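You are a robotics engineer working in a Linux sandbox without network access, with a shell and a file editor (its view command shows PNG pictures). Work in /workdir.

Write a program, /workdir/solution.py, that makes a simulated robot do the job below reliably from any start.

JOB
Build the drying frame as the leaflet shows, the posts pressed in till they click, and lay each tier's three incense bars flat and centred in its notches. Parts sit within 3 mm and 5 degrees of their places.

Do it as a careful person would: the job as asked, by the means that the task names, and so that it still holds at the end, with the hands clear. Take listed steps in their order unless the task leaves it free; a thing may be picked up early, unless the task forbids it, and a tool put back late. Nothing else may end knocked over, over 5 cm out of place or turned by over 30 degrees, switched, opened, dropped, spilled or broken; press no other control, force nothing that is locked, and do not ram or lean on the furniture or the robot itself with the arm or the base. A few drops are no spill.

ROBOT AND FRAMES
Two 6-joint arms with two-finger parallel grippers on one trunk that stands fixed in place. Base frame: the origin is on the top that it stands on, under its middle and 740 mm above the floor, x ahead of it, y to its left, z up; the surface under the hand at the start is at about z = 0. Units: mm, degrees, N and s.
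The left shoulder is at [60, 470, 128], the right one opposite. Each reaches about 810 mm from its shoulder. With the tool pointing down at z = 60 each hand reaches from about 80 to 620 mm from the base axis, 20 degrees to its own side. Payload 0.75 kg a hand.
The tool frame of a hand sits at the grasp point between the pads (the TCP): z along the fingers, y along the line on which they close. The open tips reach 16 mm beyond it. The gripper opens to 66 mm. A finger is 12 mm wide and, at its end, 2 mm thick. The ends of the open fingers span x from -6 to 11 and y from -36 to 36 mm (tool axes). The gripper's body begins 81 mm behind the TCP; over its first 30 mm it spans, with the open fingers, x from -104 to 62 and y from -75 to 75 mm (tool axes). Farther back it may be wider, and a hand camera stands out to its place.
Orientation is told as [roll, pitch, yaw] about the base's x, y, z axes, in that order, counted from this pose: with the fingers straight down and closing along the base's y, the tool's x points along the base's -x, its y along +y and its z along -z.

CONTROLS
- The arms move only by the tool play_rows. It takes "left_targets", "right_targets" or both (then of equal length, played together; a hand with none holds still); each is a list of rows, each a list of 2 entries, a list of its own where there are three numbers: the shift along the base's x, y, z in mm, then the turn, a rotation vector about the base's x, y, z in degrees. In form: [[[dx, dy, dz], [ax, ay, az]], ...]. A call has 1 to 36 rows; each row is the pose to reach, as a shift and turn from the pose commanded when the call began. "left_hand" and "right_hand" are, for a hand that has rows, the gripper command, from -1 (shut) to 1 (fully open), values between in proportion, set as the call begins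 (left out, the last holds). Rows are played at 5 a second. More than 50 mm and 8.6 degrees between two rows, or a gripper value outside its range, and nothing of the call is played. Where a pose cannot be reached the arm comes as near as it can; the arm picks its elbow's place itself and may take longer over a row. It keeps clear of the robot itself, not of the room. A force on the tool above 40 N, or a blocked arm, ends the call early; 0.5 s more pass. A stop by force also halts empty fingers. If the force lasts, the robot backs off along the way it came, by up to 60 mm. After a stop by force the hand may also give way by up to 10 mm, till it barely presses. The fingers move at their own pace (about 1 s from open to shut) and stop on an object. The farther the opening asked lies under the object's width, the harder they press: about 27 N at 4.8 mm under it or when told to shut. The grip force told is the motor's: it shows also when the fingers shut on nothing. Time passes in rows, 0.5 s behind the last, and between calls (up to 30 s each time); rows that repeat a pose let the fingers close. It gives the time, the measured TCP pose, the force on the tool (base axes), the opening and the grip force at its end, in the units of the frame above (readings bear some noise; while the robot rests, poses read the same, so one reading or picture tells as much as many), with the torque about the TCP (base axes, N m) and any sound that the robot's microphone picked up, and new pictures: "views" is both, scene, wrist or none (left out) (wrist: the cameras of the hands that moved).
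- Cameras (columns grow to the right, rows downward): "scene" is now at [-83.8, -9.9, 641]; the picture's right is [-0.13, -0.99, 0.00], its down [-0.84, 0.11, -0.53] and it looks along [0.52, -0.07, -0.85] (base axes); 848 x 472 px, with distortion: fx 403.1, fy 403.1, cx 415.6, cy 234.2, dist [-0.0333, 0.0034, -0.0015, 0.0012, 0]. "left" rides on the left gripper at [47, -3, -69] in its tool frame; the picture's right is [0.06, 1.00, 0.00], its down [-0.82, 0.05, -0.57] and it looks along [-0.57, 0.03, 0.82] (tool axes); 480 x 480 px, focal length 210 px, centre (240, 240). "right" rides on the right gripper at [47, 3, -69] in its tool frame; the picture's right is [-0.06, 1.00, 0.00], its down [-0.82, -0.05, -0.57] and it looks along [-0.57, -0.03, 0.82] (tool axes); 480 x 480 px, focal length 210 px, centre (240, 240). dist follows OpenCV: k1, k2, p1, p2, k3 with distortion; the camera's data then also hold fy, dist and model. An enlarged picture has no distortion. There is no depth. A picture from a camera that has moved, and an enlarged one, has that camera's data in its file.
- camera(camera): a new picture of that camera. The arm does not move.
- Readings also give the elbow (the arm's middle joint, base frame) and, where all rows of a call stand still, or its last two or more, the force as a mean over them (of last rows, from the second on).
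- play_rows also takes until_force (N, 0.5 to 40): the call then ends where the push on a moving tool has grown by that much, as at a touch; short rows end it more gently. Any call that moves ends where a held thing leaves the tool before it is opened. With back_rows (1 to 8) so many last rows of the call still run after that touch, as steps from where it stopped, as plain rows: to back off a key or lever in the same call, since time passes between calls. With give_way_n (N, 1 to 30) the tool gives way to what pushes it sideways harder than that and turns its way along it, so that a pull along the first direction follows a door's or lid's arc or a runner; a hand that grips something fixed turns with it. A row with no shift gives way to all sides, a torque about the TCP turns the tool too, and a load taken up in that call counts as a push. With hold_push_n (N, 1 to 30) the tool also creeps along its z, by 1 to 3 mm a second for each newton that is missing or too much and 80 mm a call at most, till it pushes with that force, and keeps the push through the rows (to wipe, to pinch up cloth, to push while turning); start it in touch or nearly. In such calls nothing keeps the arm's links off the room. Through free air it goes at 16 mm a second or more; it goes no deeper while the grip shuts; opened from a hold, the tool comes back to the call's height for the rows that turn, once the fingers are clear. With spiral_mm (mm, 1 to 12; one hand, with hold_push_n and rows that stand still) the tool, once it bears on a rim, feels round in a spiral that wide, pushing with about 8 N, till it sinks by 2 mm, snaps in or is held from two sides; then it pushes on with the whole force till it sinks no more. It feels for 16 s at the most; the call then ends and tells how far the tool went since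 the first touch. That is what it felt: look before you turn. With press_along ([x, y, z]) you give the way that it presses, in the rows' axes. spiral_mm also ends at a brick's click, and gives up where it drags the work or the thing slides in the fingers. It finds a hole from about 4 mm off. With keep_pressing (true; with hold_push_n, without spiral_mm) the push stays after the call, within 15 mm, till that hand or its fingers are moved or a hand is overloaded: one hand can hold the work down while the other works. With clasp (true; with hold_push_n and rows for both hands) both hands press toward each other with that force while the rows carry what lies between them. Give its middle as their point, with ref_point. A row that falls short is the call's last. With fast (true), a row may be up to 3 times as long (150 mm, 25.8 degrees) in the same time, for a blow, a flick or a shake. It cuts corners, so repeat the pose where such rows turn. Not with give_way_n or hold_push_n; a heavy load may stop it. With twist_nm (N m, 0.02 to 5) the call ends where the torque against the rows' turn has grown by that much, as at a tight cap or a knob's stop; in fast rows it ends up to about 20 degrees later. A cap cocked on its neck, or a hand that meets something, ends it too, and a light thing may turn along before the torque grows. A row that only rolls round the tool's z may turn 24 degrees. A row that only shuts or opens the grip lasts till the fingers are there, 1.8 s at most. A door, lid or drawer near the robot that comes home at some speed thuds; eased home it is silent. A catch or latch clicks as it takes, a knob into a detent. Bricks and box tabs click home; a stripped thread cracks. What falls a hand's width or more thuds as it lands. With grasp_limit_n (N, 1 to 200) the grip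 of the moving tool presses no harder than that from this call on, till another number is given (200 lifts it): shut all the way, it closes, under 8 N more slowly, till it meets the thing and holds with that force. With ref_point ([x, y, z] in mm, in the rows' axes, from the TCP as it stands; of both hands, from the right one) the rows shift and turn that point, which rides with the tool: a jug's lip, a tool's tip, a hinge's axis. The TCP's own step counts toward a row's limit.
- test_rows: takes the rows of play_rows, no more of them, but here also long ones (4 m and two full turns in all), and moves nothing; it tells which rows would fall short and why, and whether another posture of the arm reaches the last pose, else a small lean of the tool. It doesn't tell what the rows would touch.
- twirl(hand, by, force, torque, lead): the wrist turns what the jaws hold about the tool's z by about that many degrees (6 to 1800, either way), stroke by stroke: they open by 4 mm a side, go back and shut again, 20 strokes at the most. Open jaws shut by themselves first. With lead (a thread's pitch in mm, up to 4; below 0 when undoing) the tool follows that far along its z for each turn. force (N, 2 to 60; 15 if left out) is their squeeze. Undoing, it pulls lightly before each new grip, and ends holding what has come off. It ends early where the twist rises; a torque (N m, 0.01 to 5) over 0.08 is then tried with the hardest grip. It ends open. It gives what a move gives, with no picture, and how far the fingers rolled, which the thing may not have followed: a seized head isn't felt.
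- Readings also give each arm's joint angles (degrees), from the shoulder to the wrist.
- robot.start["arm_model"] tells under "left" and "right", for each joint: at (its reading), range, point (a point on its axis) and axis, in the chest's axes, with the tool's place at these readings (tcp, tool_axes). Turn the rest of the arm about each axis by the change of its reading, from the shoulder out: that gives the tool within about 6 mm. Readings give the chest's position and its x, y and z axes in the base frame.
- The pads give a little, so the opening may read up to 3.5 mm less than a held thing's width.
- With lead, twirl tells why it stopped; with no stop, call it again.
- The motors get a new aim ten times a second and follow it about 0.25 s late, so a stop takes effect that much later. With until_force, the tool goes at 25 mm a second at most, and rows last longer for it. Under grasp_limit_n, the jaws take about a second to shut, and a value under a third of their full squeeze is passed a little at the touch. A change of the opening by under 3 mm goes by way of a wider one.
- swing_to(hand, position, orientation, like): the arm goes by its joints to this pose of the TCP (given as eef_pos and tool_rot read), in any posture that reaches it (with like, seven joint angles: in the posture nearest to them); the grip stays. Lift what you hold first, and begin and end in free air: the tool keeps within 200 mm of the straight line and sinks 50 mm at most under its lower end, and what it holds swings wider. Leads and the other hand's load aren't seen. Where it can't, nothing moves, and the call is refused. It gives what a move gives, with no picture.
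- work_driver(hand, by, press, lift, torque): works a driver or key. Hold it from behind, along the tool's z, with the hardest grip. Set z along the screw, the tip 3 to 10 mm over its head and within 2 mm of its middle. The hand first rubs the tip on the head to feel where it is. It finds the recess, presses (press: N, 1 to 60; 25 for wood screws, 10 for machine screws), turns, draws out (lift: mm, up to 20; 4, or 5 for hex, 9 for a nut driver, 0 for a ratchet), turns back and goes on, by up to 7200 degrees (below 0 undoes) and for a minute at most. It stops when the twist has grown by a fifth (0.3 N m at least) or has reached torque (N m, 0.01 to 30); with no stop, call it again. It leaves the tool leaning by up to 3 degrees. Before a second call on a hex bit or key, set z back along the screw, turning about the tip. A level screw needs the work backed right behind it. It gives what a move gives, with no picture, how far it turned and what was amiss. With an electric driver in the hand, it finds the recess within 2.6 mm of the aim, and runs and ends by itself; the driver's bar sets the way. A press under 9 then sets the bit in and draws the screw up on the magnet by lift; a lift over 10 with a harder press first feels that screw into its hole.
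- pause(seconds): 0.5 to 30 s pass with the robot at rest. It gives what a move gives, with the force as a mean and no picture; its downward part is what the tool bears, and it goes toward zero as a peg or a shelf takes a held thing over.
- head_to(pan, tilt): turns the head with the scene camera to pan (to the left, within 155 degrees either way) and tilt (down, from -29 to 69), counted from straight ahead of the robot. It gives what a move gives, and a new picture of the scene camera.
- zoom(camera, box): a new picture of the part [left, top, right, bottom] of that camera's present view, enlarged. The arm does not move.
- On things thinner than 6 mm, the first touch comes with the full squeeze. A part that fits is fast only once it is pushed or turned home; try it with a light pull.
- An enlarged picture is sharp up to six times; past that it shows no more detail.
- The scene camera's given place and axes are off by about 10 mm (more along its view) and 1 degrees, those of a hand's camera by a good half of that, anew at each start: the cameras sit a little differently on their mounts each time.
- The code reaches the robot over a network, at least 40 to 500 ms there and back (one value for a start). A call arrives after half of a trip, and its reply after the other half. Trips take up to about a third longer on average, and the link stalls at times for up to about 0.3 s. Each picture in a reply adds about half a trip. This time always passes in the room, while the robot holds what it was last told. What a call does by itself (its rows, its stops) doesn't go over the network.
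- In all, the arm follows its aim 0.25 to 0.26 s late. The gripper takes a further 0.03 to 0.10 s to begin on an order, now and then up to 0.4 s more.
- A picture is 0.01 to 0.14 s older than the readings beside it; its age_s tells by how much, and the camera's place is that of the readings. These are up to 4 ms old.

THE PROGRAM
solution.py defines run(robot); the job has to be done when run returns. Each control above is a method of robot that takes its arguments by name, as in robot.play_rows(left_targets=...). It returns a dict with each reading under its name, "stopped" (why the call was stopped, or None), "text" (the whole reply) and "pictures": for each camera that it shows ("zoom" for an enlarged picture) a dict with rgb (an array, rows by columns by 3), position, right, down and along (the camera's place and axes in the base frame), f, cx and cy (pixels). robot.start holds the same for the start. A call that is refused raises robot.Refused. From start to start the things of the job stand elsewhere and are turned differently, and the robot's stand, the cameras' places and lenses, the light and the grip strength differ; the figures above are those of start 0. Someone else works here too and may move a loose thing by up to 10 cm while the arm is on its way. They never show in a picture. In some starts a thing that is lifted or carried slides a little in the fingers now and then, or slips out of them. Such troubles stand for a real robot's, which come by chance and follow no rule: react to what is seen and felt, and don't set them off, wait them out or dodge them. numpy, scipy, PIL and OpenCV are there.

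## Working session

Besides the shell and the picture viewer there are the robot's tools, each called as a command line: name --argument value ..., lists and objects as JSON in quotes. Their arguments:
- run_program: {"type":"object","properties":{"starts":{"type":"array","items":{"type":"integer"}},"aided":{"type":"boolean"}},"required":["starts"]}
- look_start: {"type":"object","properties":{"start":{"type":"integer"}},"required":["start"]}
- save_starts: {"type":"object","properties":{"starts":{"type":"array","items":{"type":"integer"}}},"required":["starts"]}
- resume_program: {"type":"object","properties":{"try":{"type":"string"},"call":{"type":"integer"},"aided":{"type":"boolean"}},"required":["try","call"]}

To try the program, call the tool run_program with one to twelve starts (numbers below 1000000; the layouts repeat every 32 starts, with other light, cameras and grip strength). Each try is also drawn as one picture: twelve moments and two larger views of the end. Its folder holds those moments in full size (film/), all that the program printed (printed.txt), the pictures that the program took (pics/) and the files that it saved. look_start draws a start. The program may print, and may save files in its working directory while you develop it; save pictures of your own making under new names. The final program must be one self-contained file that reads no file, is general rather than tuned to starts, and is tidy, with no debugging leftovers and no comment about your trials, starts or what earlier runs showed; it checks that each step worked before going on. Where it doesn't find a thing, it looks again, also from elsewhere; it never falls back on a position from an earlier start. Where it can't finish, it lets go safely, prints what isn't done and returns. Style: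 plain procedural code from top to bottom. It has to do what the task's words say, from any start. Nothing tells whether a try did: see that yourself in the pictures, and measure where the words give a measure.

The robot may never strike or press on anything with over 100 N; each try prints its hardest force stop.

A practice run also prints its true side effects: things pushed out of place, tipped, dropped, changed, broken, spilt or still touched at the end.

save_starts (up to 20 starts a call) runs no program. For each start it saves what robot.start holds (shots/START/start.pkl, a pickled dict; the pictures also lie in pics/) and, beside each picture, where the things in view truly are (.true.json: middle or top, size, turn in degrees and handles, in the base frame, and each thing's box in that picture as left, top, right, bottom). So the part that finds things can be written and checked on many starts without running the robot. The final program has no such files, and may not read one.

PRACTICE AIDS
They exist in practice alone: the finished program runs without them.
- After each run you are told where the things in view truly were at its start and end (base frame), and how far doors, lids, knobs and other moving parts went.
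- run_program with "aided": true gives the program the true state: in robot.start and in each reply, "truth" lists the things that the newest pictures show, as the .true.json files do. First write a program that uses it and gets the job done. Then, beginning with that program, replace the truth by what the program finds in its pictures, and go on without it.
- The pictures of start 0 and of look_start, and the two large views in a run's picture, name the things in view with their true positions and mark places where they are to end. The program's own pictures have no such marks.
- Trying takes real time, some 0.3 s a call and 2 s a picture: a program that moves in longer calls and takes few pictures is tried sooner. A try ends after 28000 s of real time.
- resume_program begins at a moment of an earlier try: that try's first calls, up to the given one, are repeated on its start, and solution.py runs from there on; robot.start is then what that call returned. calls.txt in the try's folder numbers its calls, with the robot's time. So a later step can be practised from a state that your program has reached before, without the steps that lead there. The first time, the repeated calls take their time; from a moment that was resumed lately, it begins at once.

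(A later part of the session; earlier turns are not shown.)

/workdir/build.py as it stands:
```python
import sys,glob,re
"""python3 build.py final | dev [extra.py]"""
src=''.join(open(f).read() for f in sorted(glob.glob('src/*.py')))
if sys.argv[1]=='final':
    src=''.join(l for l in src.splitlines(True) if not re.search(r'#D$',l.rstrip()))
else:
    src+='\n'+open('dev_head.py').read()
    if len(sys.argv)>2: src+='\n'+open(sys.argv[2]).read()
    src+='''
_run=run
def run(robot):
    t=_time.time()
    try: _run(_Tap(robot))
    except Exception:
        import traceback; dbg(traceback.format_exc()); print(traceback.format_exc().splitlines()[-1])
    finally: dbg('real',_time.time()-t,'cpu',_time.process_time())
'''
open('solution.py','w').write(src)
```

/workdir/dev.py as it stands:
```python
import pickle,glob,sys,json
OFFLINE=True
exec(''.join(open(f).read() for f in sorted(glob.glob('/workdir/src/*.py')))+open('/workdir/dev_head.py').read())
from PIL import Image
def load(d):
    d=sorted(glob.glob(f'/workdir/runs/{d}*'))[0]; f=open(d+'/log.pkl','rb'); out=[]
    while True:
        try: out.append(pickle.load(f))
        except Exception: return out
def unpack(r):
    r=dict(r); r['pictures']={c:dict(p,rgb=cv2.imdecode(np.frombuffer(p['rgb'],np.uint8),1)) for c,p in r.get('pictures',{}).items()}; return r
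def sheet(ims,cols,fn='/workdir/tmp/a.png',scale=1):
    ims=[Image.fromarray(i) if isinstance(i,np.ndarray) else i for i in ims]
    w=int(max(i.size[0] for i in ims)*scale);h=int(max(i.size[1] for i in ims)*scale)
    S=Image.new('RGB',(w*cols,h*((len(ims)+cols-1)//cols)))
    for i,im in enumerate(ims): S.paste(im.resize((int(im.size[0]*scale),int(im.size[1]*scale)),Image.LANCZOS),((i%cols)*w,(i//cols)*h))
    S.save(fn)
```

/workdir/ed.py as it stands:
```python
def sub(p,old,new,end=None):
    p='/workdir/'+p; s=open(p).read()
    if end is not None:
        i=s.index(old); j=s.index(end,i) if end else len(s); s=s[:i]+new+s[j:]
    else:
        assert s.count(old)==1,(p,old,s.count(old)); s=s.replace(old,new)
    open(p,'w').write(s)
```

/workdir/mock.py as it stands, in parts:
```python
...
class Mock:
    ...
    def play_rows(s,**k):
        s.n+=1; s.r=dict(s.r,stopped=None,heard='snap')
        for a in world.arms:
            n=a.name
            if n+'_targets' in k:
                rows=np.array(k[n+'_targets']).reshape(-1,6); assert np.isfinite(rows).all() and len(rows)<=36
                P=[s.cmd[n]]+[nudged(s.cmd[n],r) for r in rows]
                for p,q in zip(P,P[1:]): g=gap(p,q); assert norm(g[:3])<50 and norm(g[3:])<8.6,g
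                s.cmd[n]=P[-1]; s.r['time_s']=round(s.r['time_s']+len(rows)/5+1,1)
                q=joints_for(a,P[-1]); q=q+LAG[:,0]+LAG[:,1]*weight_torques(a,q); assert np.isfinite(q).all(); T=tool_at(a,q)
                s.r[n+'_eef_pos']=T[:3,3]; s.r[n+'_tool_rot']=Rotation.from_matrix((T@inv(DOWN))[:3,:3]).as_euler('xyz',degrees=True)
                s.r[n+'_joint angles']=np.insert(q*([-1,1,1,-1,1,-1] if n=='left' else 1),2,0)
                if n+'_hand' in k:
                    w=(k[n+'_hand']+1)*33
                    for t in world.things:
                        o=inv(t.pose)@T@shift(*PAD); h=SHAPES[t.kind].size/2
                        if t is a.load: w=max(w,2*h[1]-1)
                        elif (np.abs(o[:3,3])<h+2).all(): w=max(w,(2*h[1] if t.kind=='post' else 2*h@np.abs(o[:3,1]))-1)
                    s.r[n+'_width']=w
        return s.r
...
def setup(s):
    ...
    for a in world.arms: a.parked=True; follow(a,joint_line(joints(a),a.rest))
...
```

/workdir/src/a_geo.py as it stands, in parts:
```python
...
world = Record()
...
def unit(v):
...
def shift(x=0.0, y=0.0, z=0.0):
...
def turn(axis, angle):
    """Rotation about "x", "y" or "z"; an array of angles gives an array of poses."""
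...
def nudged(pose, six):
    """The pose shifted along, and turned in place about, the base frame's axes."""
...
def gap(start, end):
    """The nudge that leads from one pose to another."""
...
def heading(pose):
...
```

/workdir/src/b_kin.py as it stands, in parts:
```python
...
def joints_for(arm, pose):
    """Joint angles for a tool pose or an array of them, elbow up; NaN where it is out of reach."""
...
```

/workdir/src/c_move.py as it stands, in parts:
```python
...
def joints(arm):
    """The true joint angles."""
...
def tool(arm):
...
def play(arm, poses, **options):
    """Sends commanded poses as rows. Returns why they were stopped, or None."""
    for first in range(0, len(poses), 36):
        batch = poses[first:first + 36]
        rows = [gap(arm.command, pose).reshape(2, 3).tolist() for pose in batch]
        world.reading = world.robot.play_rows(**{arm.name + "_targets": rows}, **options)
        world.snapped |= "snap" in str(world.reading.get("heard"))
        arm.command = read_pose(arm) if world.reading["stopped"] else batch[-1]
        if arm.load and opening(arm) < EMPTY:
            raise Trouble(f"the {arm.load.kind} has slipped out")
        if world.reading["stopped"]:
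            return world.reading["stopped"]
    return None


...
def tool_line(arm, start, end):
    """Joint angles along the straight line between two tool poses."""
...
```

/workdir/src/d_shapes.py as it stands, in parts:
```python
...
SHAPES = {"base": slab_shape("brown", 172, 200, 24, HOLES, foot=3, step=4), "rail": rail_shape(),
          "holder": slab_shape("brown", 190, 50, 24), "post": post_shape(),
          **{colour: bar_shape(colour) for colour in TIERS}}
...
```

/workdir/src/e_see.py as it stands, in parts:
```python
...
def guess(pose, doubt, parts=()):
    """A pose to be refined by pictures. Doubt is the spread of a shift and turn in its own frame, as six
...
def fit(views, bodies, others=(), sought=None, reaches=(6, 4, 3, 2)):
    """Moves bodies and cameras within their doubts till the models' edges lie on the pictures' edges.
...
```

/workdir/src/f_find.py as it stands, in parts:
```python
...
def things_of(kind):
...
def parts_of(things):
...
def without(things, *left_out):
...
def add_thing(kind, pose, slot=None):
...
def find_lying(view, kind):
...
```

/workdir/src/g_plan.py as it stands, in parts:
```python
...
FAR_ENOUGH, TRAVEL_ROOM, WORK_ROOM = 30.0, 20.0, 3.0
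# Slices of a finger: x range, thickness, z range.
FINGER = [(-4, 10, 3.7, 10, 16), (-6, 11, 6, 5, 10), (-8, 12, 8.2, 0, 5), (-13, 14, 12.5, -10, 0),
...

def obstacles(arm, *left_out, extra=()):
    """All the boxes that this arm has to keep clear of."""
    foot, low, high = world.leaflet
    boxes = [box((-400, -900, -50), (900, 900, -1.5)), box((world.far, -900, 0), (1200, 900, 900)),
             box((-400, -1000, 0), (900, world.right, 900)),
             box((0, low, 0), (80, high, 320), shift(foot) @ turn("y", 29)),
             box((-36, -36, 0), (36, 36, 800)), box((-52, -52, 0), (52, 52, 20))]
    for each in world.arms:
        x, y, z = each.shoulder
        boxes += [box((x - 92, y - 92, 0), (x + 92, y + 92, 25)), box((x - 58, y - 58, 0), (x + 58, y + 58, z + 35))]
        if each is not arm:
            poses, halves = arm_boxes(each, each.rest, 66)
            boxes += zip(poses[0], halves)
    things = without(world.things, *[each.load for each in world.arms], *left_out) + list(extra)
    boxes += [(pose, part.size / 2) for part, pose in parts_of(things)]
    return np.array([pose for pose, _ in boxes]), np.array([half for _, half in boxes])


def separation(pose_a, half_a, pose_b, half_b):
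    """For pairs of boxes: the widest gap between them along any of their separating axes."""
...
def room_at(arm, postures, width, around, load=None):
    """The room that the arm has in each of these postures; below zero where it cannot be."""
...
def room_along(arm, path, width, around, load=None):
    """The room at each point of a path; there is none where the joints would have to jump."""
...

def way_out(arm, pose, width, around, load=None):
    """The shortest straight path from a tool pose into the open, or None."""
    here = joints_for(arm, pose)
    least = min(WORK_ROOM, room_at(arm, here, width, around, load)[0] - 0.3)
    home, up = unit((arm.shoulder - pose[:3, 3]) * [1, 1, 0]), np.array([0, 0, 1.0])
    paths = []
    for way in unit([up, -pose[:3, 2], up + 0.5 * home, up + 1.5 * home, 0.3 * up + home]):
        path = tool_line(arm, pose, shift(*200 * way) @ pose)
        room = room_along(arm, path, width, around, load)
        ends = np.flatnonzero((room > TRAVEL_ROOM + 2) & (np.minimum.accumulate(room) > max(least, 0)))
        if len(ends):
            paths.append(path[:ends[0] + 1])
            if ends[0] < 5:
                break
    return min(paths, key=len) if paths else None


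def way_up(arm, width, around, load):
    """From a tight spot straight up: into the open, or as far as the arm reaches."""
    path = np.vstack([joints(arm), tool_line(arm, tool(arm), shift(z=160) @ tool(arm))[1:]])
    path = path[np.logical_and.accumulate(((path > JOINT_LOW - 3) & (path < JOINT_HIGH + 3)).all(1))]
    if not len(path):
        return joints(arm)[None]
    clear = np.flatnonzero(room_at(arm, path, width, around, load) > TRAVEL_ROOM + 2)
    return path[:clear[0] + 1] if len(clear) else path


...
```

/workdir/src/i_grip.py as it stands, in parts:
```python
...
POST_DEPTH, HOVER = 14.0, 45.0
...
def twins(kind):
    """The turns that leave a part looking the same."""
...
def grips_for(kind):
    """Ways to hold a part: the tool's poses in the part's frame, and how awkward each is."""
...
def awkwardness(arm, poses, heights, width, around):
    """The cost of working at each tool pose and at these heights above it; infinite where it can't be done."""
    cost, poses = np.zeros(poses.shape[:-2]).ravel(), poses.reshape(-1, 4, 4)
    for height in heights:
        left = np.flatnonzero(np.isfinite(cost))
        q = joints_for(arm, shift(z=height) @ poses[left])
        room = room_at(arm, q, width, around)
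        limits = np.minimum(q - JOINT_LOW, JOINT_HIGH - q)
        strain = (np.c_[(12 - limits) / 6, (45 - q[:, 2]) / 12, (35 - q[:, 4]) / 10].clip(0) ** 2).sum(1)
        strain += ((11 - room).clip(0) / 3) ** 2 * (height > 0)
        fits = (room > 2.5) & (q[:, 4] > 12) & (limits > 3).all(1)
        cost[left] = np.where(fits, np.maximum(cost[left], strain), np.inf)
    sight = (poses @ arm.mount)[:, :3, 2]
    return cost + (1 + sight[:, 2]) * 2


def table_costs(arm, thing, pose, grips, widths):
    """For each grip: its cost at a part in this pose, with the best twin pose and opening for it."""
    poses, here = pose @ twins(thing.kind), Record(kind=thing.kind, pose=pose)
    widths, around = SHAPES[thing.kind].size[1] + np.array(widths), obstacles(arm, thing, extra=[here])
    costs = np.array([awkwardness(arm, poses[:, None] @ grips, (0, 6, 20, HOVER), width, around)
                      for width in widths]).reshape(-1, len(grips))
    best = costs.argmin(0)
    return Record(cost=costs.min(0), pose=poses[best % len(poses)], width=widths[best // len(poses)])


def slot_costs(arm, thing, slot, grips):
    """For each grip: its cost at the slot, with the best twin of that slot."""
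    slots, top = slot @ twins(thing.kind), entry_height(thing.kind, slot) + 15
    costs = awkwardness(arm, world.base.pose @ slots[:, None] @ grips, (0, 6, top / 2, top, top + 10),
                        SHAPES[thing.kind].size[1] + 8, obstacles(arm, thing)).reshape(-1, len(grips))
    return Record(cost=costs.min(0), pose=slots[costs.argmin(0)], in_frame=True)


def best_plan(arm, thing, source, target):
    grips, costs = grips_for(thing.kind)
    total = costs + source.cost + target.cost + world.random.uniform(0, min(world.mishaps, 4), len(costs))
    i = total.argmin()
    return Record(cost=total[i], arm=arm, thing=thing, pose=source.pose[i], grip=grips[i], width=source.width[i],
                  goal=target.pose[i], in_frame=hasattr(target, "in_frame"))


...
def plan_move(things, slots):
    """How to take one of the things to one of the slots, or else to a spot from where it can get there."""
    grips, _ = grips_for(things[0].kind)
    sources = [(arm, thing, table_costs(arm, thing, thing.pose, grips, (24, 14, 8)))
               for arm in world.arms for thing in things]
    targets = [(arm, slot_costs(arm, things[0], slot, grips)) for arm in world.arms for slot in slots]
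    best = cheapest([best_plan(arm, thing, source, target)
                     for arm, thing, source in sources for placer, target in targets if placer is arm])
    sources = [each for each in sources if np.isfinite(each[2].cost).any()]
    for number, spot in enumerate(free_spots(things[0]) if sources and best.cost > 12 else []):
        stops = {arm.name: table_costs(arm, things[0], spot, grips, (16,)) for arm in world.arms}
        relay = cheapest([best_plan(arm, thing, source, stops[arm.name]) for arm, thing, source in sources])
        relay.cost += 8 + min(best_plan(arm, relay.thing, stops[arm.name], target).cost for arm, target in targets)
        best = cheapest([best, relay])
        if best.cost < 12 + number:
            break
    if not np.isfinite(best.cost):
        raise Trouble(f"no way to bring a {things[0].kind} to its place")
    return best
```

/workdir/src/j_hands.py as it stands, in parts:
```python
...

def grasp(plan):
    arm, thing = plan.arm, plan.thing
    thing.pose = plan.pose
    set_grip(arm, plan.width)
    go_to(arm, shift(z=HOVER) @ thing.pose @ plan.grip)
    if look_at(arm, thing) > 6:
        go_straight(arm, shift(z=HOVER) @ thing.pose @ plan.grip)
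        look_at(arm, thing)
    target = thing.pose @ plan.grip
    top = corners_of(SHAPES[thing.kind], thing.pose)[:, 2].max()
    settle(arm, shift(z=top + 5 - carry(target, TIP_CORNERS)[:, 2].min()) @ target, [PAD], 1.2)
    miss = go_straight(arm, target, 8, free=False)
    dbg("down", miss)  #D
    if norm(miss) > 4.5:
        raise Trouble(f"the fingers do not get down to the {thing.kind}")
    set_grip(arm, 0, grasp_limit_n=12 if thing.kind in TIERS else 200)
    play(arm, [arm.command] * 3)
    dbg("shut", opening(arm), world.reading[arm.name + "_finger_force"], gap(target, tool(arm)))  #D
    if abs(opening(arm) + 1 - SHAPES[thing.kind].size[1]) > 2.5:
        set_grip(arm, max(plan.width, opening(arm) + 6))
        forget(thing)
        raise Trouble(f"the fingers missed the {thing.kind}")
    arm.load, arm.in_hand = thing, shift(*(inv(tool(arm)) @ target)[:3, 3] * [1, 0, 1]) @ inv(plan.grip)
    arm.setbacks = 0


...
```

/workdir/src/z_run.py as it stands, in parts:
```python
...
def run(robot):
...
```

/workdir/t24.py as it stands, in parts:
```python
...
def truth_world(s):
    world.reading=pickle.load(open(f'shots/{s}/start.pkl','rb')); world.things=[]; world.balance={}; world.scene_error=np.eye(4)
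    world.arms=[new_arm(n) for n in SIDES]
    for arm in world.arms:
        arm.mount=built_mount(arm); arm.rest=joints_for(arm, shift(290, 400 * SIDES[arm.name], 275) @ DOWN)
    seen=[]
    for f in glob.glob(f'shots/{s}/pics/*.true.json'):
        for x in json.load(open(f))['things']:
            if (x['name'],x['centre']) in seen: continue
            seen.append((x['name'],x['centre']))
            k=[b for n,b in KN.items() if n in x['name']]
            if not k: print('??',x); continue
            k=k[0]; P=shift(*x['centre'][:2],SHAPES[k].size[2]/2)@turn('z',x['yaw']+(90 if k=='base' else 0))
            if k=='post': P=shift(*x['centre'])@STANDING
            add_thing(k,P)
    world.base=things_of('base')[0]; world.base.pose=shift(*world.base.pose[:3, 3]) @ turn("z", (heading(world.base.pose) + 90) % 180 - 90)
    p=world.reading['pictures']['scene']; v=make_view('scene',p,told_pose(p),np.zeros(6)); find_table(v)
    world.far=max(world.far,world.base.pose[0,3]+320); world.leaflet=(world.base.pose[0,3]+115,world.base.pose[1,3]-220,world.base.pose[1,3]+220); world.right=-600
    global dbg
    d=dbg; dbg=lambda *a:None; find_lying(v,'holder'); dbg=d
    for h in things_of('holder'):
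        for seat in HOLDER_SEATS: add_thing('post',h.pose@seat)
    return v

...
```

```bash
cd /workdir; python3 - <<'EOF'
from ed import sub
sub('src/g_plan.py','def way_out(','''def way_out(arm, pose, width, around, load=None):
    """The shortest path from a tool pose into the open, straight or by lifting the shoulder; or None."""
    here = joints_for(arm, pose)
    least = min(WORK_ROOM, room_at(arm, here, width, around, load)[0] - 0.3)
    home, up = unit((arm.shoulder - pose[:3, 3]) * [1, 1, 0]), np.array([0, 0, 1.0])
    ways = unit([up, -pose[:3, 2], up + 0.25 * home, up + 0.5 * home, up + 1.5 * home, 0.3 * up + home])
    paths = []
    for path in [tool_line(arm, pose, shift(*200 * way) @ pose) for way in ways] + [here - SHOULDER_LIFT]:
        room = room_along(arm, path, width, around, load)
        ends = np.flatnonzero((room > TRAVEL_ROOM + 2) & (np.minimum.accumulate(room) > max(least, 0)))
        if len(ends):
            paths.append(path[:ends[0] + 1])
            if ends[0] < 5:
                break
    return min(paths, key=len) if paths else None


''','def way_up(')
sub('src/g_plan.py','''# Slices of a finger''','''SHOULDER_LIFT = np.outer(np.arange(0, 25, 0.6), [0, 1, 0, 0, 0, 0])
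# Slices of a finger''')
EOF
sed -i 's/if t is a.load: w=max(w,2\*h\[1\]-1)/if t is a.load: w=max(w,2*h[1]-1); t.pose=T@a.in_hand/' mock.py
(python3 mock.py 0 1 2 3 4 5 6 7 8 9 > tmp/m1.txt 2>&1 &  python3 mock.py 10 11 12 13 14 15 16 17 18 19 > tmp/m2.txt 2>&1; wait) ; cat tmp/m1.txt tmp/m2.txt | grep -v -E '\] plan |MISHAP' | uniq -c | cut -c1-150
```

```text
Still running in the background as job /tmp/bash_jobs.1000/2f188a985ddb (pid 4359).
```

```bash
cat /tmp/bash_jobs.1000/2f188a985ddb/stdout; cd /workdir; grep -h -B1 -A1 Mishap tmp/m1.txt tmp/m2.txt | grep plan | cut -c1-140
```

```text
      1 The frame is built and filled.
      1 0 calls 313 cpu 46.0491578578949
      1 The frame is built and filled.
      1 1 calls 329 cpu 47.90158700942993
      1 Mishap: there is no free way to that place
      1 The frame is built and filled.
      1 2 calls 326 cpu 50.44698739051819
      2 Mishap: there is no free way to that place
      1 The frame is built and filled.
      1 3 calls 333 cpu 60.925503730773926
      3 Mishap: there is no free way to that place
      1 The frame is built and filled.
      1 4 calls 328 cpu 67.26882982254028
      1 The frame is built and filled.
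      1 5 calls 334 cpu 65.77805519104004
      1 The frame is built and filled.
      1 6 calls 327 cpu 65.83882331848145
      1 The frame is built and filled.
      1 7 calls 314 cpu 65.33737397193909
      1 The frame is built and filled.
      1 8 calls 346 cpu 63.9370481967926
      1 The frame is built and filled.
      1 9 calls 312 cpu 62.51510787010193
      1 The frame is built and filled.
      1 10 calls 322 cpu 53.93130159378052
      1 The frame is built and filled.
      1 11 calls 333 cpu 52.100733041763306
      1 The frame is built and filled.
      1 12 calls 316 cpu 50.1498589515686
      1 The frame is built and filled.
      1 13 calls 339 cpu 65.2305428981781
      1 The frame is built and filled.
      1 14 calls 327 cpu 59.690046310424805
      1 The frame is built and filled.
      1 15 calls 321 cpu 66.44396305084229
      1 Mishap: there is no free way to that place
      9 Mishap: no way to bring a rail to its place
      1 Not done: the rails of tier 3, the yellow bars
      1 16 calls 254 cpu 68.0645399093628
      1 The frame is built and filled.
      1 17 calls 320 cpu 63.35988903045654
      9 Mishap: no way to bring a rail to its place
      1 Not done: the rails of tier 3, the yellow bars
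      1 18 calls 246 cpu 50.478848695755005
      1 The frame is built and filled.
      1 19 calls 340 cpu 74.04586434364319
[0 418.4] plan green right 3.21 [135.  125.    5.5] [-9.51  0.   12.99] [-0.26  0.   -0.97] 39.00 True [34.   0.  32.5]
[0 943.4] plan yellow right 2.20 [ 187.  -339.     5.5] [ 9.04  0.   12.89] [-0.13  0.   -0.99] 39.00 True [ 0.   0.  88.5]
[0 944.6] plan yellow right 2.57 [ 187.  -339.     5.5] [ 9.04  0.   12.89] [-0.13  0.   -0.99] 39.00 True [ 0.   0.  88.5]
[0 294.4] plan green right 0.68 [ 65.  154.    5.5] [10.49  0.   12.99] [-0.26  0.   -0.97] 39.00 True [ 0.   0.  32.5]
[0 295.6] plan green right 1.02 [ 65.  154.    5.5] [22.49  0.   12.99] [-0.26  0.   -0.97] 39.00 True [ 0.   0.  32.5]
[0 765.6] plan rail right 0.43 [185.   0.  14.] [-10.51   0.     9.49] [-0.26  0.   -0.97] 46.00 True [  0. -60.  82.]
[0 638.6] plan red right 1.98 [92.  82.   5.5] [ 7.5  0.  12.5] [ 0.  0. -1.] 39.00 True [-34.    0.   60.5]
[0 696.8] plan rail left 2.30 [295.  87.  14.] [22.04  0.    9.39] [-0.13  0.   -0.99] 36.00 True [ 0. 60. 82.]
[0 677.6] plan rail right 0.43 [ 454. -401.   14.] [-10.51   0.     9.49] [-0.26  0.   -0.97] 46.00 True [  0. -60.  82.]
```

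```bash
cd /workdir; cat > t34.py <<'EOF'
exec(open('mock.py').read().split("if __name__=='__main__':\n    for s")[0])
_wo=way_out
def way_out(arm,pose,width,around,load=None):
    r=_wo(arm,pose,width,around,load)
    if r is None and norm(pose[:3,3]-tool(arm)[:3,3])>1:
        print('FAIL',arm.name,bool(load),pose[:3,3],pose[:3,2],joints_for(arm,pose))
        home, up = unit((arm.shoulder - pose[:3, 3]) * [1, 1, 0]), np.array([0, 0, 1.0])
        for path in [tool_line(arm, pose, shift(*200 * way) @ pose) for way in unit([up, -pose[:3, 2], up + 0.5 * home, 0.3 * up + home])]+[joints_for(arm,pose)-SHOULDER_LIFT]:
            print(room_along(arm, path, width, around, load).round().astype(int)[:26])
    return r
_pm=plan_move
def plan_move(things,slots):
    try: return _pm(things,slots)
    except Trouble:
        g,_=grips_for(things[0].kind)
        print('NOPLAN base',world.base.pose[:2,3],heading(world.base.pose),[[f'{table_costs(a,x,x.pose,g,(24,14,8)).cost.min():.0f}' for a in world.arms] for x in things],[[f'{slot_costs(a,things[0],x,g).cost.min():.0f}' for a in world.arms] for x in slots],[(x.pose[:2,3].tolist(),round(heading(x.pose))) for x in things]); raise SystemExit
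wake_up=lambda r:None; get_bearings=lambda:None
for s in sys.argv[1:]:
    setup(int(s))
    try: run(None)
    except SystemExit: pass
EOF
(python3 t34.py 2 3 16 > tmp/m1.txt 2>&1 &  python3 t34.py 4 18 > tmp/m2.txt 2>&1; wait) ; cat tmp/m1.txt tmp/m2.txt | grep -v -E '\] plan |MISHAP' | cut -c1-250
```

```text
FAIL right False [139.76 133.24  63.49] [ 0.13  0.22 -0.97] [  84.49   47.87   47.61   -6.52   70.93 -154.12]
[ 9  9  9  9  9  9  9  9  9  9  9  9 -1 -1 -1 -1 -1 -1 -1 -1 -1 -1 -1 -1 -1 -1]
[  9   8   7   6   5   4   3   2   1   0  -2  -3  -4  -5  -6  -7  -8  -9 -10 -11 -12 -13 -14  -1  -1  -1]
[ 9  8  8  7  7  7  6  6  5  5  4  4  3  3  3  2  2  4  5  6  8  9 10  7  4  1]
[  9   8   7   6   5   4   3   2   5   8  10   2  -2  -3  -4  -5  -6  -7  -8  -9 -10  -9  -6  -3   0   2]
[9 9 9 9 9 9 8 8 8 8 8 8 8 8 8 8 8 7 7 7 7 7 7 7 6 6]
Mishap: there is no free way to that place
The frame is built and filled.
FAIL right False [ 192.69 -346.02   63.39] [-0.08  0.1  -0.99] [ 34.82 -24.32 147.57   8.87  57.61  81.01]
[ 13  10   8   5   3   1  -1  -3  -5  -6  -7  -8  -9 -10 -10 -11 -11 -12 -12 -12 -12 -12 -12 -11 -11 -10]
[13 11  9  7  6  4  3  2  2  1  1  1  1  1  1  2  2  3  4  4  5  6  7  8 10 11]
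[ 13   9   5   1  -3  -7 -10 -13 -15 -17 -19 -21 -23 -24 -25 -26 -27 -27 -27 -27 -27 -26 -26 -25 -23 -22]
[ 13   9   4   0  -6  -9 -12 -15 -18 -20 -21 -27 -34 -41 -43 -47 -52 -55 -56 -59 -58 -60 -60 -55 -51 -52]
[ 13  12  10   8   7   5   4   2   0  -1  -3  -4  -6  -7  -9 -10 -12 -13 -15 -16 -18 -19 -20 -22 -23 -25]
Mishap: there is no free way to that place
FAIL right False [ 192.69 -346.02   63.39] [-0.08  0.1  -0.99] [ 34.82 -24.32 147.57   8.87  57.61  81.01]
[ 13  10   8   5   3   1  -1  -3  -5  -6  -7  -8  -9 -10 -10 -11 -11 -12 -12 -12 -12 -12 -12 -11 -11 -10]
[13 11  9  7  6  4  3  2  2  1  1  1  1  1  1  2  2  3  4  4  5  6  7  8 10 11]
[ 13   9   5   1  -3  -7 -10 -13 -15 -17 -19 -21 -23 -24 -25 -26 -27 -27 -27 -27 -27 -26 -26 -25 -23 -22]
[ 13   9   4   0  -6  -9 -12 -15 -18 -20 -21 -27 -34 -41 -43 -47 -52 -55 -56 -59 -58 -60 -60 -55 -51 -52]
[ 13  12  10   8   7   5   4   2   0  -1  -3  -4  -6  -7  -9 -10 -12 -13 -15 -16 -18 -19 -20 -22 -23 -25]
Mishap: there is no free way to that place
The frame is built and filled.
FAIL right False [93.04 89.43 63.  ] [ 0.  0. -1.] [86.62 47.48 47.12 -0.   85.39  4.62]
[20 20 20 20 20 20 20 20 20 20 20 -1 -1 -1 -1 -1 -1 -1 -1 -1 -1 -1 -1 -1 -1 -1]
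[20 20 20 20 20 20 20 20 20 20 20 -1 -1 -1 -1 -1 -1 -1 -1 -1 -1 -1 -1 -1 -1 -1]
[ 20  19  16  14  13  13  12   9   5   2  -1  -5  -8 -12 -15 -19 -22 -25 -26 -26 -26 -26 -27 -27 -27 -27]
[ 20  15  13  10   2  -5 -13 -21 -26 -26 -27 -27 -28 -28 -28 -28 -27 -26 -26 -18 -11  -3   5  12  16  23]
[20 20 19 17 16 14 13 13 13 13 13 13 13 13 12 12 12 12 12 12 11 10  8  6  5  3]
Mishap: there is no free way to that place
NOPLAN base [320. -50.] -3.0000000000000004 [['inf', 'inf']] [['inf', '0']] [([299.0, 217.0], 4)]
FAIL right False [ 70.56 145.11  63.49] [-0.14  0.22 -0.97] [ 86.2   51.85  40.08   8.98  75.98 142.94]
[22 22 22 22 22 22 22 22 -1 -1 -1 -1 -1 -1 -1 -1 -1 -1 -1 -1 -1 -1 -1 -1 -1 -1]
[22 20 18 16 15 13 11 11 11 11 11 11 11 11 11 11 11 -1 -1 -1 -1 -1 -1 -1 -1 -1]
[ 22  18  15  11   8   4   1  -2  -4  -6  -8  -9 -11 -13 -15 -17 -19 -21 -23 -24 -26 -28 -30 -32 -34 -35]
[ 22  14   7  -1  -5  -9 -13 -17 -21 -25 -29 -33 -35 -35 -35 -35 -35 -35 -30 -24 -18 -17 -17 -12  -6  -3]
[22 21 21 20 20 19 18 18 17 16 15 14 13 12 11 10  8  7  6  4  3  1  0 -2 -4 -5]
Mishap: there is no free way to that place
FAIL right False [ 76.92 134.93  63.49] [-0.14  0.22 -0.97] [ 85.48  48.43  46.55   9.26  73.07 141.71]
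[11 11 11 11 11 11 11 11 11 11 11 -1 -1 -1 -1 -1 -1 -1 -1 -1 -1 -1 -1 -1 -1 -1]
[11 11 11 11 11 11 11 11 11 11 11 11 11 11 11 11 11 11 11 11 11 -1 -1 -1 -1 -1]
[ 11   9   7   5   4   2   0  -2  -4  -6  -8 -10 -12 -14 -16 -17 -19 -21 -23 -25 -27 -29 -29 -29 -29 -29]
[ 11   7   3  -1  -5  -9 -13 -17 -21 -26 -29 -29 -29 -29 -30 -30 -30 -25 -19 -13 -12 -12  -8  -1   2   2]
[11 11 11 10 10 10  9  9  8  8  7  7  6  5  5  4  3  2  1  1  0 -1 -2 -3 -5 -6]
Mishap: there is no free way to that place
FAIL right False [194.1   -5.26  68.49] [ 0.22 -0.13 -0.97] [ 79.68  32.56  74.36 -14.4   78.59 -66.77]
[19 19 19 19 19 19 19 19 19 19 19 19 19 19 19 19 19 19 19 19 19 19 19 19 19 19]
[19 19 19 19 19 19 19 19 19 19 19 19 19 19 19 19 19 19 19 19 19 19 17 -1 -1 -1]
[19 17 16 15 14 13 12 11 10  9  8  7  6  5  4  3  2  1  1  0 -1 -2 -3 -4 -5 -6]
[19 16 14 12 10  7  5  3  1 -1 -3 -5 -5 -4 -2  0  2  3  5  9 16 23 30 30 30 30]
[19 19 18 18 17 17 17 17 17 17 16 16 16 16 16 15 15 15 15 14 14 14 13 13 13 12]
Mishap: there is no free way to that place
The frame is built and filled.
NOPLAN base [413. -27.] 3.0000000000000004 [['inf', 'inf']] [['0', '0']] [([639.0, 255.0], 58)]
```

```bash
cd /workdir; cat > t35.py <<'EOF'
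exec(open('mock.py').read().split("if __name__=='__main__':\n    for s")[0])
setup(18); r=[t for t in things_of('rail') if t.pose[0,3]>600][0]; world.things=[t for t in world.things if t.kind!='post']
print(world.far,world.leaflet,[(t.kind,t.pose[:2,3].round().tolist()) for t in world.things if t.pose[1,3]>100])
arm=world.arms[0]; g,c=grips_for('rail'); P=(r.pose@twins('rail')[:,None]@g).reshape(-1,4,4)
ar=obstacles(arm,r,extra=[r]); best=[]
for i,T in enumerate(P):
    q=joints_for(arm,np.array([shift(z=h)@T for h in (0,6,20,45)]))
    if np.isfinite(q).all(): best.append((q[:,2].min(),T[:3,3],T[:3,2],q[-1],room_at(arm,q,36,ar)))
for b in sorted(best,key=lambda b:-b[0])[:12]: print(*b)
EOF
python3 t35.py; grep -E "^18|^16" tmp/*.txt | head
```

```text
733.0 (np.float64(528.0), np.float64(-247.0), np.float64(193.0)) [('rail', [417.0, 149.0]), ('green', [144.0, 161.0]), ('green', [248.0, 155.0]), ('green', [294.0, 116.0]), ('rail', [639.0, 255.0]), ('rail', [334.0, 353.0]), ('holder', [402.0, 244.0])]
tmp/p2.txt:16 [320. -50.] | L1/37 L1/23 L0/15 L0/15 | R1/8 L1/8 | L1/15 L2/0 L4/15 | R0/15 R2/15 | R1/15 R1/15 R2/0 | L2/8 XX[['inf', 'inf']][['4', '0']][([299.0, 217.0], 4)] | R1/15 R1/15 R2/0 26s
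tmp/p2.txt:18 [413. -27.] | | L0/15 R0/15 | L1/15 R1/23 L3/8 | L0/15 R0/15 | R1/15 R1/15 R2/0 | R0/15 XX[['inf', 'inf']][['0', '0']][([639.0, 255.0], 58)] | R1/15 R1/23 R2/8 12s
```

```bash
cd /workdir; cat > t36.py <<'EOF'
exec(open('t24.py').read().split("if __name__")[0])
dbg=lambda *a:None
for s in range(20):
    v=truth_world(s); T=[t for t in world.things]; h=things_of('holder')[0]
    # register the camera on the true things, then the holder
    v.eye=guess(v.eye.pose,[12,12,15,1.2,1.2,1.2]); b=guess(np.eye(4),np.zeros(6),parts_of([t for t in T if t.kind not in('holder','post')])); fit([v],[b])
    v.eye=guess(v.eye.pose,np.zeros(6)); world.things=[t for t in T if t.kind not in('holder','post')]; find_lying(v,'holder'); h2=things_of('holder')[0]
    W=world.things; gaps=[]
    for i,a in enumerate(W):
        for c in W[:i]: gaps.append((round(separation(a.pose[None],SHAPES[a.kind].size[None]/2,c.pose[None],SHAPES[c.kind].size[None]/2)[0]),a.kind,c.kind))
    print(s,b.match,h.pose[:2,3],h2.pose[:2,3],round(heading(h2.pose)),sorted(gaps)[:3])
    pickle.dump(h2.pose,open(f'shots/{s}/holder.pkl','wb'))
EOF
python3 t36.py
```

```text
0 [0.92] [335.08 283.82] [336.03 294.33] 1 [(16, 'green', 'green'), (16, 'yellow', 'yellow'), (20, 'rail', 'rail')]
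1 [0.93] [445.1  252.59] [431.32 262.86] 2 [(18, 'rail', 'base'), (18, 'rail', 'rail'), (20, 'holder', 'rail')]
2 [0.93] [333.03 276.9 ] [342.07 286.24] 3 [(16, 'red', 'red'), (18, 'rail', 'green'), (22, 'green', 'base')]
3 [0.92] [493.43 282.14] [484.3  277.65] -1 [(17, 'rail', 'rail'), (18, 'rail', 'rail'), (18, 'red', 'base')]
4 [0.9] [340.86 304.45] [380.38 309.87] 10 [(15, 'red', 'red'), (16, 'red', 'green'), (22, 'rail', 'rail')]
5 [0.93] [374.52 263.6 ] [377.82 290.56] 4 [(15, 'rail', 'base'), (20, 'rail', 'green'), (22, 'holder', 'green')]
6 [0.94] [384.51 304.59] [391.54 307.32] 3 [(17, 'holder', 'green'), (20, 'green', 'green'), (20, 'rail', 'rail')]
7 [0.94] [383.26 268.92] [384.71 259.24] 12 [(17, 'yellow', 'rail'), (19, 'rail', 'base'), (23, 'red', 'red')]
8 [0.93] [430.05 299.4 ] [440.74 288.87] 173 [(17, 'rail', 'rail'), (18, 'rail', 'base'), (18, 'rail', 'rail')]
9 [0.94] [428.48 187.03] [424.49 196.73] 158 [(16, 'yellow', 'red'), (18, 'rail', 'base'), (21, 'rail', 'rail')]
10 [0.94] [434.72 295.14] [454.11 307.28] 9 [(19, 'red', 'red'), (21, 'green', 'green'), (21, 'rail', 'rail')]
11 [0.91] [412.28 220.26] [412.94 243.99] 177 [(16, 'green', 'green'), (19, 'yellow', 'red'), (20, 'red', 'red')]
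12 [0.91] [424.48 259.16] [438.46 264.87] 0 [(14, 'red', 'red'), (15, 'yellow', 'rail'), (16, 'yellow', 'yellow')]
13 [0.88] [430.65 265.94] [415.52 275.27] 0 [(20, 'yellow', 'red'), (25, 'yellow', 'rail'), (27, 'green', 'rail')]
14 [0.94] [531.78 282.19] [525.16 290.59] 13 [(15, 'red', 'red'), (17, 'red', 'green'), (21, 'yellow', 'red')]
15 [0.93] [387.86 333.41] [393.62 321.93] 173 [(15, 'yellow', 'yellow'), (16, 'yellow', 'red'), (16, 'yellow', 'red')]
16 [0.93] [304.88 259.1 ] [315.29 274.96] 0 [(16, 'holder', 'rail'), (20, 'yellow', 'red'), (21, 'yellow', 'red')]
17 [0.93] [460.16 324.57] [478.19 330.79] 168 [(16, 'yellow', 'red'), (18, 'green', 'rail'), (18, 'red', 'green')]
18 [0.96] [397.49 241.67] [417.94 248.72] -2 [(20, 'red', 'rail'), (21, 'green', 'base'), (24, 'red', 'red')]
19 [0.93] [254.26 327.9 ] [257.88 325.66] 2 [(15, 'rail', 'base'), (19, 'holder', 'green'), (20, 'green', 'green')]
```

```bash
cd /workdir; python3 - <<'EOF'
from ed import sub
sub('src/g_plan.py','def way_out(','''def way_out(arm, pose, width, around, load=None):
    """A straight path from a tool pose into the open, as steep and then as short as can be; or None."""
    least = min(WORK_ROOM, room_at(arm, joints_for(arm, pose), width, around, load)[0] - 0.3)
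    slopes = [(turn("z", np.arange(0, 360, 24)) @ turn("y", lean))[:, :3, 2] for lean in (12, 25, 45, 70)]
    for ways in [[np.array([0, 0, 1.0]), -pose[:3, 2]]] + slopes:
        paths = []
        for path in [tool_line(arm, pose, shift(*200 * way) @ pose) for way in ways]:
            room = room_along(arm, path, width, around, load)
            ends = np.flatnonzero((room > TRAVEL_ROOM + 2) & (np.minimum.accumulate(room) > max(least, 0)))
            if len(ends):
                paths.append((ends[0] - room[:ends[0] + 1].min(), path[:ends[0] + 1]))
        if paths:
            return min(paths, key=lambda each: each[0])[1]
    return None


''','def way_up(')
sub('src/g_plan.py','''SHOULDER_LIFT = np.outer(np.arange(0, 25, 0.6), [0, 1, 0, 0, 0, 0])
''','')
sub('src/g_plan.py','def obstacles(arm, *left_out, extra=()):\n    """All the boxes that this arm has to keep clear of."""','def obstacles(arm, *left_out, extra=(), brush=0.0):\n    """All the boxes that this arm has to keep clear of. Brush is how far it may nudge loose things aside."""')
sub('src/g_plan.py','''    things = without(world.things, *[each.load for each in world.arms], *left_out) + list(extra)
    boxes += [(pose, part.size / 2) for part, pose in parts_of(things)]''','''    things = without(world.things, *[each.load for each in world.arms], *left_out)
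    boxes += [(pose, (part.size / 2 - [brush, brush, 0]).clip(1)) for part, pose in parts_of(things)]
    boxes += [(pose, part.size / 2) for part, pose in extra]''')
sub('src/i_grip.py','''        strain += ((11 - room).clip(0) / 3) ** 2 * (height > 0)
''','''        strain += ((11 - room).clip(0) / 3) ** 2 * (height > 0) + (24 - room).clip(0) / 5 * (height == heights[-1])
''')
sub('src/i_grip.py','def table_costs(','''def table_costs(arm, thing, pose, grips, gaps, roll=0.0, brush=0.0):
    """For each grip: its cost at a part in this pose, with the best twin pose and opening for it.
    With roll the hand comes in askew, and the part turns into line as the fingers shut."""
    part, poses = SHAPES[thing.kind], pose @ twins(thing.kind)
    widths, around = part.size[1] + np.array(gaps), obstacles(arm, thing, extra=[(part, pose)], brush=brush)
    approach = shift(z=widths.max() / 2 * np.sin(np.radians(abs(roll)))) @ turn("x", roll) @ grips
    costs = np.array([awkwardness(arm, poses[:, None] @ approach, (0, 6, 20, HOVER), width, around)
                      for width in widths]).reshape(-1, len(grips)) + abs(roll) / 2 + 2 * brush
    best = costs.argmin(0)
    return Record(cost=costs.min(0), pose=poses[best % len(poses)], width=widths[best // len(poses)], approach=approach)


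def source_costs(arm, thing, grips):
    """Ways to take hold of a part; the askew and the tight ones only if there is no easy one."""
    ways = [table_costs(arm, thing, thing.pose, grips, (24, 14, 8))]
    if ways[0].cost.min() > 10 and thing.kind != "post":
        ways += [table_costs(arm, thing, thing.pose, grips, (10,), roll) for roll in (-16, -8, 8, 16)]
    if min(way.cost.min() for way in ways) > 20:
        ways += [table_costs(arm, thing, thing.pose, grips, (8,), brush=brush) for brush in (4, 8)]
    return ways


''','def slot_costs(')
sub('src/i_grip.py','''                  goal=target.pose[i], in_frame=hasattr(target, "in_frame"))''','''                  approach=source.approach[i], goal=target.pose[i], in_frame=hasattr(target, "in_frame"))''')
sub('src/i_grip.py','''    sources = [(arm, thing, table_costs(arm, thing, thing.pose, grips, (24, 14, 8)))
               for arm in world.arms for thing in things]
''','''    sources = [(arm, thing, source) for arm in world.arms for thing in things
               for source in source_costs(arm, thing, grips)]
''')
s=open('src/j_hands.py').read()
i=s.index('def grasp('); j=s.index('    arm.load, arm.in_hand = thing')
s=s[:i]+s[i:j].replace('plan.grip','plan.approach')+s[j:]; open('src/j_hands.py','w').write(s)
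sub('t24.py',"    d=dbg; dbg=lambda *a:None; find_lying(v,'holder'); dbg=d\n","    add_thing('holder',pickle.load(open(f'shots/{s%32}/holder.pkl','rb')))\n")
EOF
(timeout 570 python3 mock.py 2 3 4 16 18 0 1 > tmp/m1.txt 2>&1 & timeout 570 python3 mock.py 5 6 7 8 9 10 11 > tmp/m2.txt 2>&1; wait) ; cat tmp/m1.txt tmp/m2.txt | grep -v -E '\] plan |MISHAP' | uniq -c | cut -c1-150; grep -h plan tmp/m1.txt tmp/m2.txt | awk '$6>9' | cut -c1-150
```

```text
      1 The frame is built and filled.
      1 2 calls 325 cpu 43.654948711395264
      1 The frame is built and filled.
      1 3 calls 323 cpu 49.59311866760254
      1 The frame is built and filled.
      1 4 calls 324 cpu 62.04028129577637
      1 The frame is built and filled.
      1 16 calls 323 cpu 65.43644952774048
      1 Mishap: the fingers missed the rail
      8 Mishap: no rail is in sight
      1 Not done: the rails of tier 3, the yellow bars
      1 18 calls 254 cpu 44.27202868461609
      1 The frame is built and filled.
      1 0 calls 311 cpu 41.840025186538696
      1 The frame is built and filled.
      1 1 calls 325 cpu 38.49560570716858
      1 The frame is built and filled.
      1 5 calls 332 cpu 42.78873896598816
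      1 Traceback (most recent call last):
      1   File "/workdir/mock.py", line 47, in <module>
      1     run(None); print(s,'calls',world.robot.n,'cpu',time.time()-t)
      1     ~~~^^^^^^
      1   File "<string>", line 1722, in run
      1   File "<string>", line 1700, in persist
      1   File "<string>", line 1679, in fill
      1   File "<string>", line 1486, in place
      1   File "<string>", line 1025, in go_to
      1   File "<string>", line 1000, in run_path
      1   File "<string>", line 253, in follow
      1   File "<string>", line 197, in play
      1   File "/workdir/mock.py", line 18, in play_rows
      1     for p,q in zip(P,P[1:]): g=gap(p,q); assert norm(g[:3])<50 and norm(g[3:])<8.6,g
      1                                                 ^^^^^^^^^^^^^^^^^^^^^^^^^^^^^^^^^^
      1 AssertionError: [  8.74 -11.97 -48.52  -6.72   2.68   2.12]
[0 387.4] plan green left 14.98 [295.  146.    5.5] [34.49  0.   12.99] [-0.26  0.   -0.97] 39.00 False [135.  125.    5.5]
[0 378.2] plan green left 12.98 [401.  209.    5.5] [10.49  0.   12.99] [-0.26  0.   -0.97] 39.00 False [135.   75.    5.5]
[0 717.0] plan rail left 13.21 [419. 108.  14.] [20.5  0.  16. ] [ 0.  0. -1.] 46.00 False [185.   0.  14.]
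[0 707.0] plan rail left 13.25 [299. 217.  14.] [22.04  0.    9.39] [-0.13  0.   -0.99] 36.00 False [160.  25.  14.]
[0 724.2] plan rail left 14.26 [639. 255.  14.] [-10.51   0.    16.49] [-0.26  0.   -0.97] 32.00 True [ 0. 60. 82.]
[0 388.4] plan green left 9.78 [289.  158.    5.5] [25.03  0.   15.36] [ 0.5   0.   -0.87] 29.00 True [34.   0.  32.5]
[0 718.2] plan rail left 11.56 [429. 104.  14.] [23.49  0.   16.49] [-0.26  0.   -0.97] 46.00 False [185.   0.  14.]
[0 389.8] plan green left 12.75 [181.  220.    5.5] [ 2.49  0.   12.99] [-0.26  0.   -0.97] 39.00 False [210.   50.    5.5]
```

```bash
cd /workdir; cat > t34.py <<'EOF'
exec(open('mock.py').read().split("if __name__=='__main__':\n    for s")[0])
_f=follow
def follow(arm,path,*a):
    q=joints(arm)
    try: return _f(arm,path,*a)
    except AssertionError as e:
        print(e,a,q); print(path[:6],len(path)); print(np.abs(np.diff(path,axis=0)).max(0)); print(arm.lag); print(gap(arm.command,tool(arm))); raise SystemExit
wake_up=lambda r:None; get_bearings=lambda:None
setup(6); run(None)
EOF
python3 t34.py | tail -18
```

```text
[0 203.2] plan rail right 0.95 [ 497. -344.   14.] [22.04  0.    9.39] [-0.13  0.   -0.99] 46.00 True [  0. -60.  26.]
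[0 259.2] plan rail left 3.36 [395. 143.  14.] [23.49  0.   16.49] [-0.26  0.   -0.97] 46.00 True [ 0. 60. 26.]
[0 307.2] plan green right 1.35 [120.  110.    5.5] [ 5.9   0.   13.67] [ 0.13  0.   -0.99] 39.00 True [ 0.   0.  32.5]
[  8.74 -11.97 -48.52  -6.72   2.68   2.12] (30.0,) [84.38 48.9  47.84 -1.12 75.85  8.59]
[[84.38 48.9  47.84 -1.12 75.85  8.59]
 [84.38 48.9  47.84 -1.12 75.85  8.59]
 [82.83 48.02 47.63 -1.05 75.34  6.63]
 [81.28 47.14 47.41 -0.98 74.82  4.66]
 [79.74 46.25 47.2  -0.9  74.31  2.7 ]
 [78.19 45.37 46.98 -0.83 73.79  0.74]] 38
[1.55 0.88 1.14 0.41 1.32 1.96]
[[ 0.    0.    0.3   0.  ]
 [ 0.19  0.14  0.18  0.07]
 [ 0.    0.15  0.1   0.08]
 [ 0.    0.3   0.2   0.  ]
 [ 0.01  0.3   0.08  0.  ]
 [ 0.   -0.    0.35  0.  ]]
[ -0.45  -4.27 -18.32  -2.08   0.21  -0.  ]
```

```bash
cd /workdir; python3 - <<'EOF'
from ed import sub
sub('src/c_move.py','''    for first in range(0, len(poses), 36):
        batch = poses[first:first + 36]
''','''    steps = []
    for before, pose in zip([arm.command, *poses], poses):
        way = gap(before, pose)
        count = int(max(norm(way[:3]) / 45, norm(way[3:]) / 8)) + 1
        steps += [nudged(before, way * part / count) for part in range(1, count + 1)]
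    for first in range(0, len(steps), 36):
        batch = steps[first:first + 36]
''')
sub('mock.py',"2*h@np.abs(o[:3,1])","2*h[np.abs(o[:3,1]).argmax()]")
EOF
(timeout 570 python3 mock.py 18 12 13 14 15 17 19 > tmp/m1.txt 2>&1 & timeout 570 python3 mock.py 6 7 8 9 10 11 > tmp/m2.txt 2>&1; wait) ; cat tmp/m1.txt tmp/m2.txt | grep -v -E '\] plan |MISHAP|is built|calls' | uniq -c | cut -c1-150; grep -c built tmp/m?.txt;  grep -h plan tmp/m1.txt tmp/m2.txt | awk '$6>15' | cut -c1-150; python3 build.py dev
```

```text
tmp/m1.txt:7
tmp/m2.txt:6
[0 611.2] plan red left 18.94 [84.  19.   5.5] [-17.36   0.    15.11] [ 0.38  0.   -0.92] 29.00 False [110.  150.    5.5]
[0 794.2] plan rail left 17.30 [421.  84.  14.] [-13.5   0.   16. ] [ 0.  0. -1.] 30.00 False [185.   0.  14.]
```

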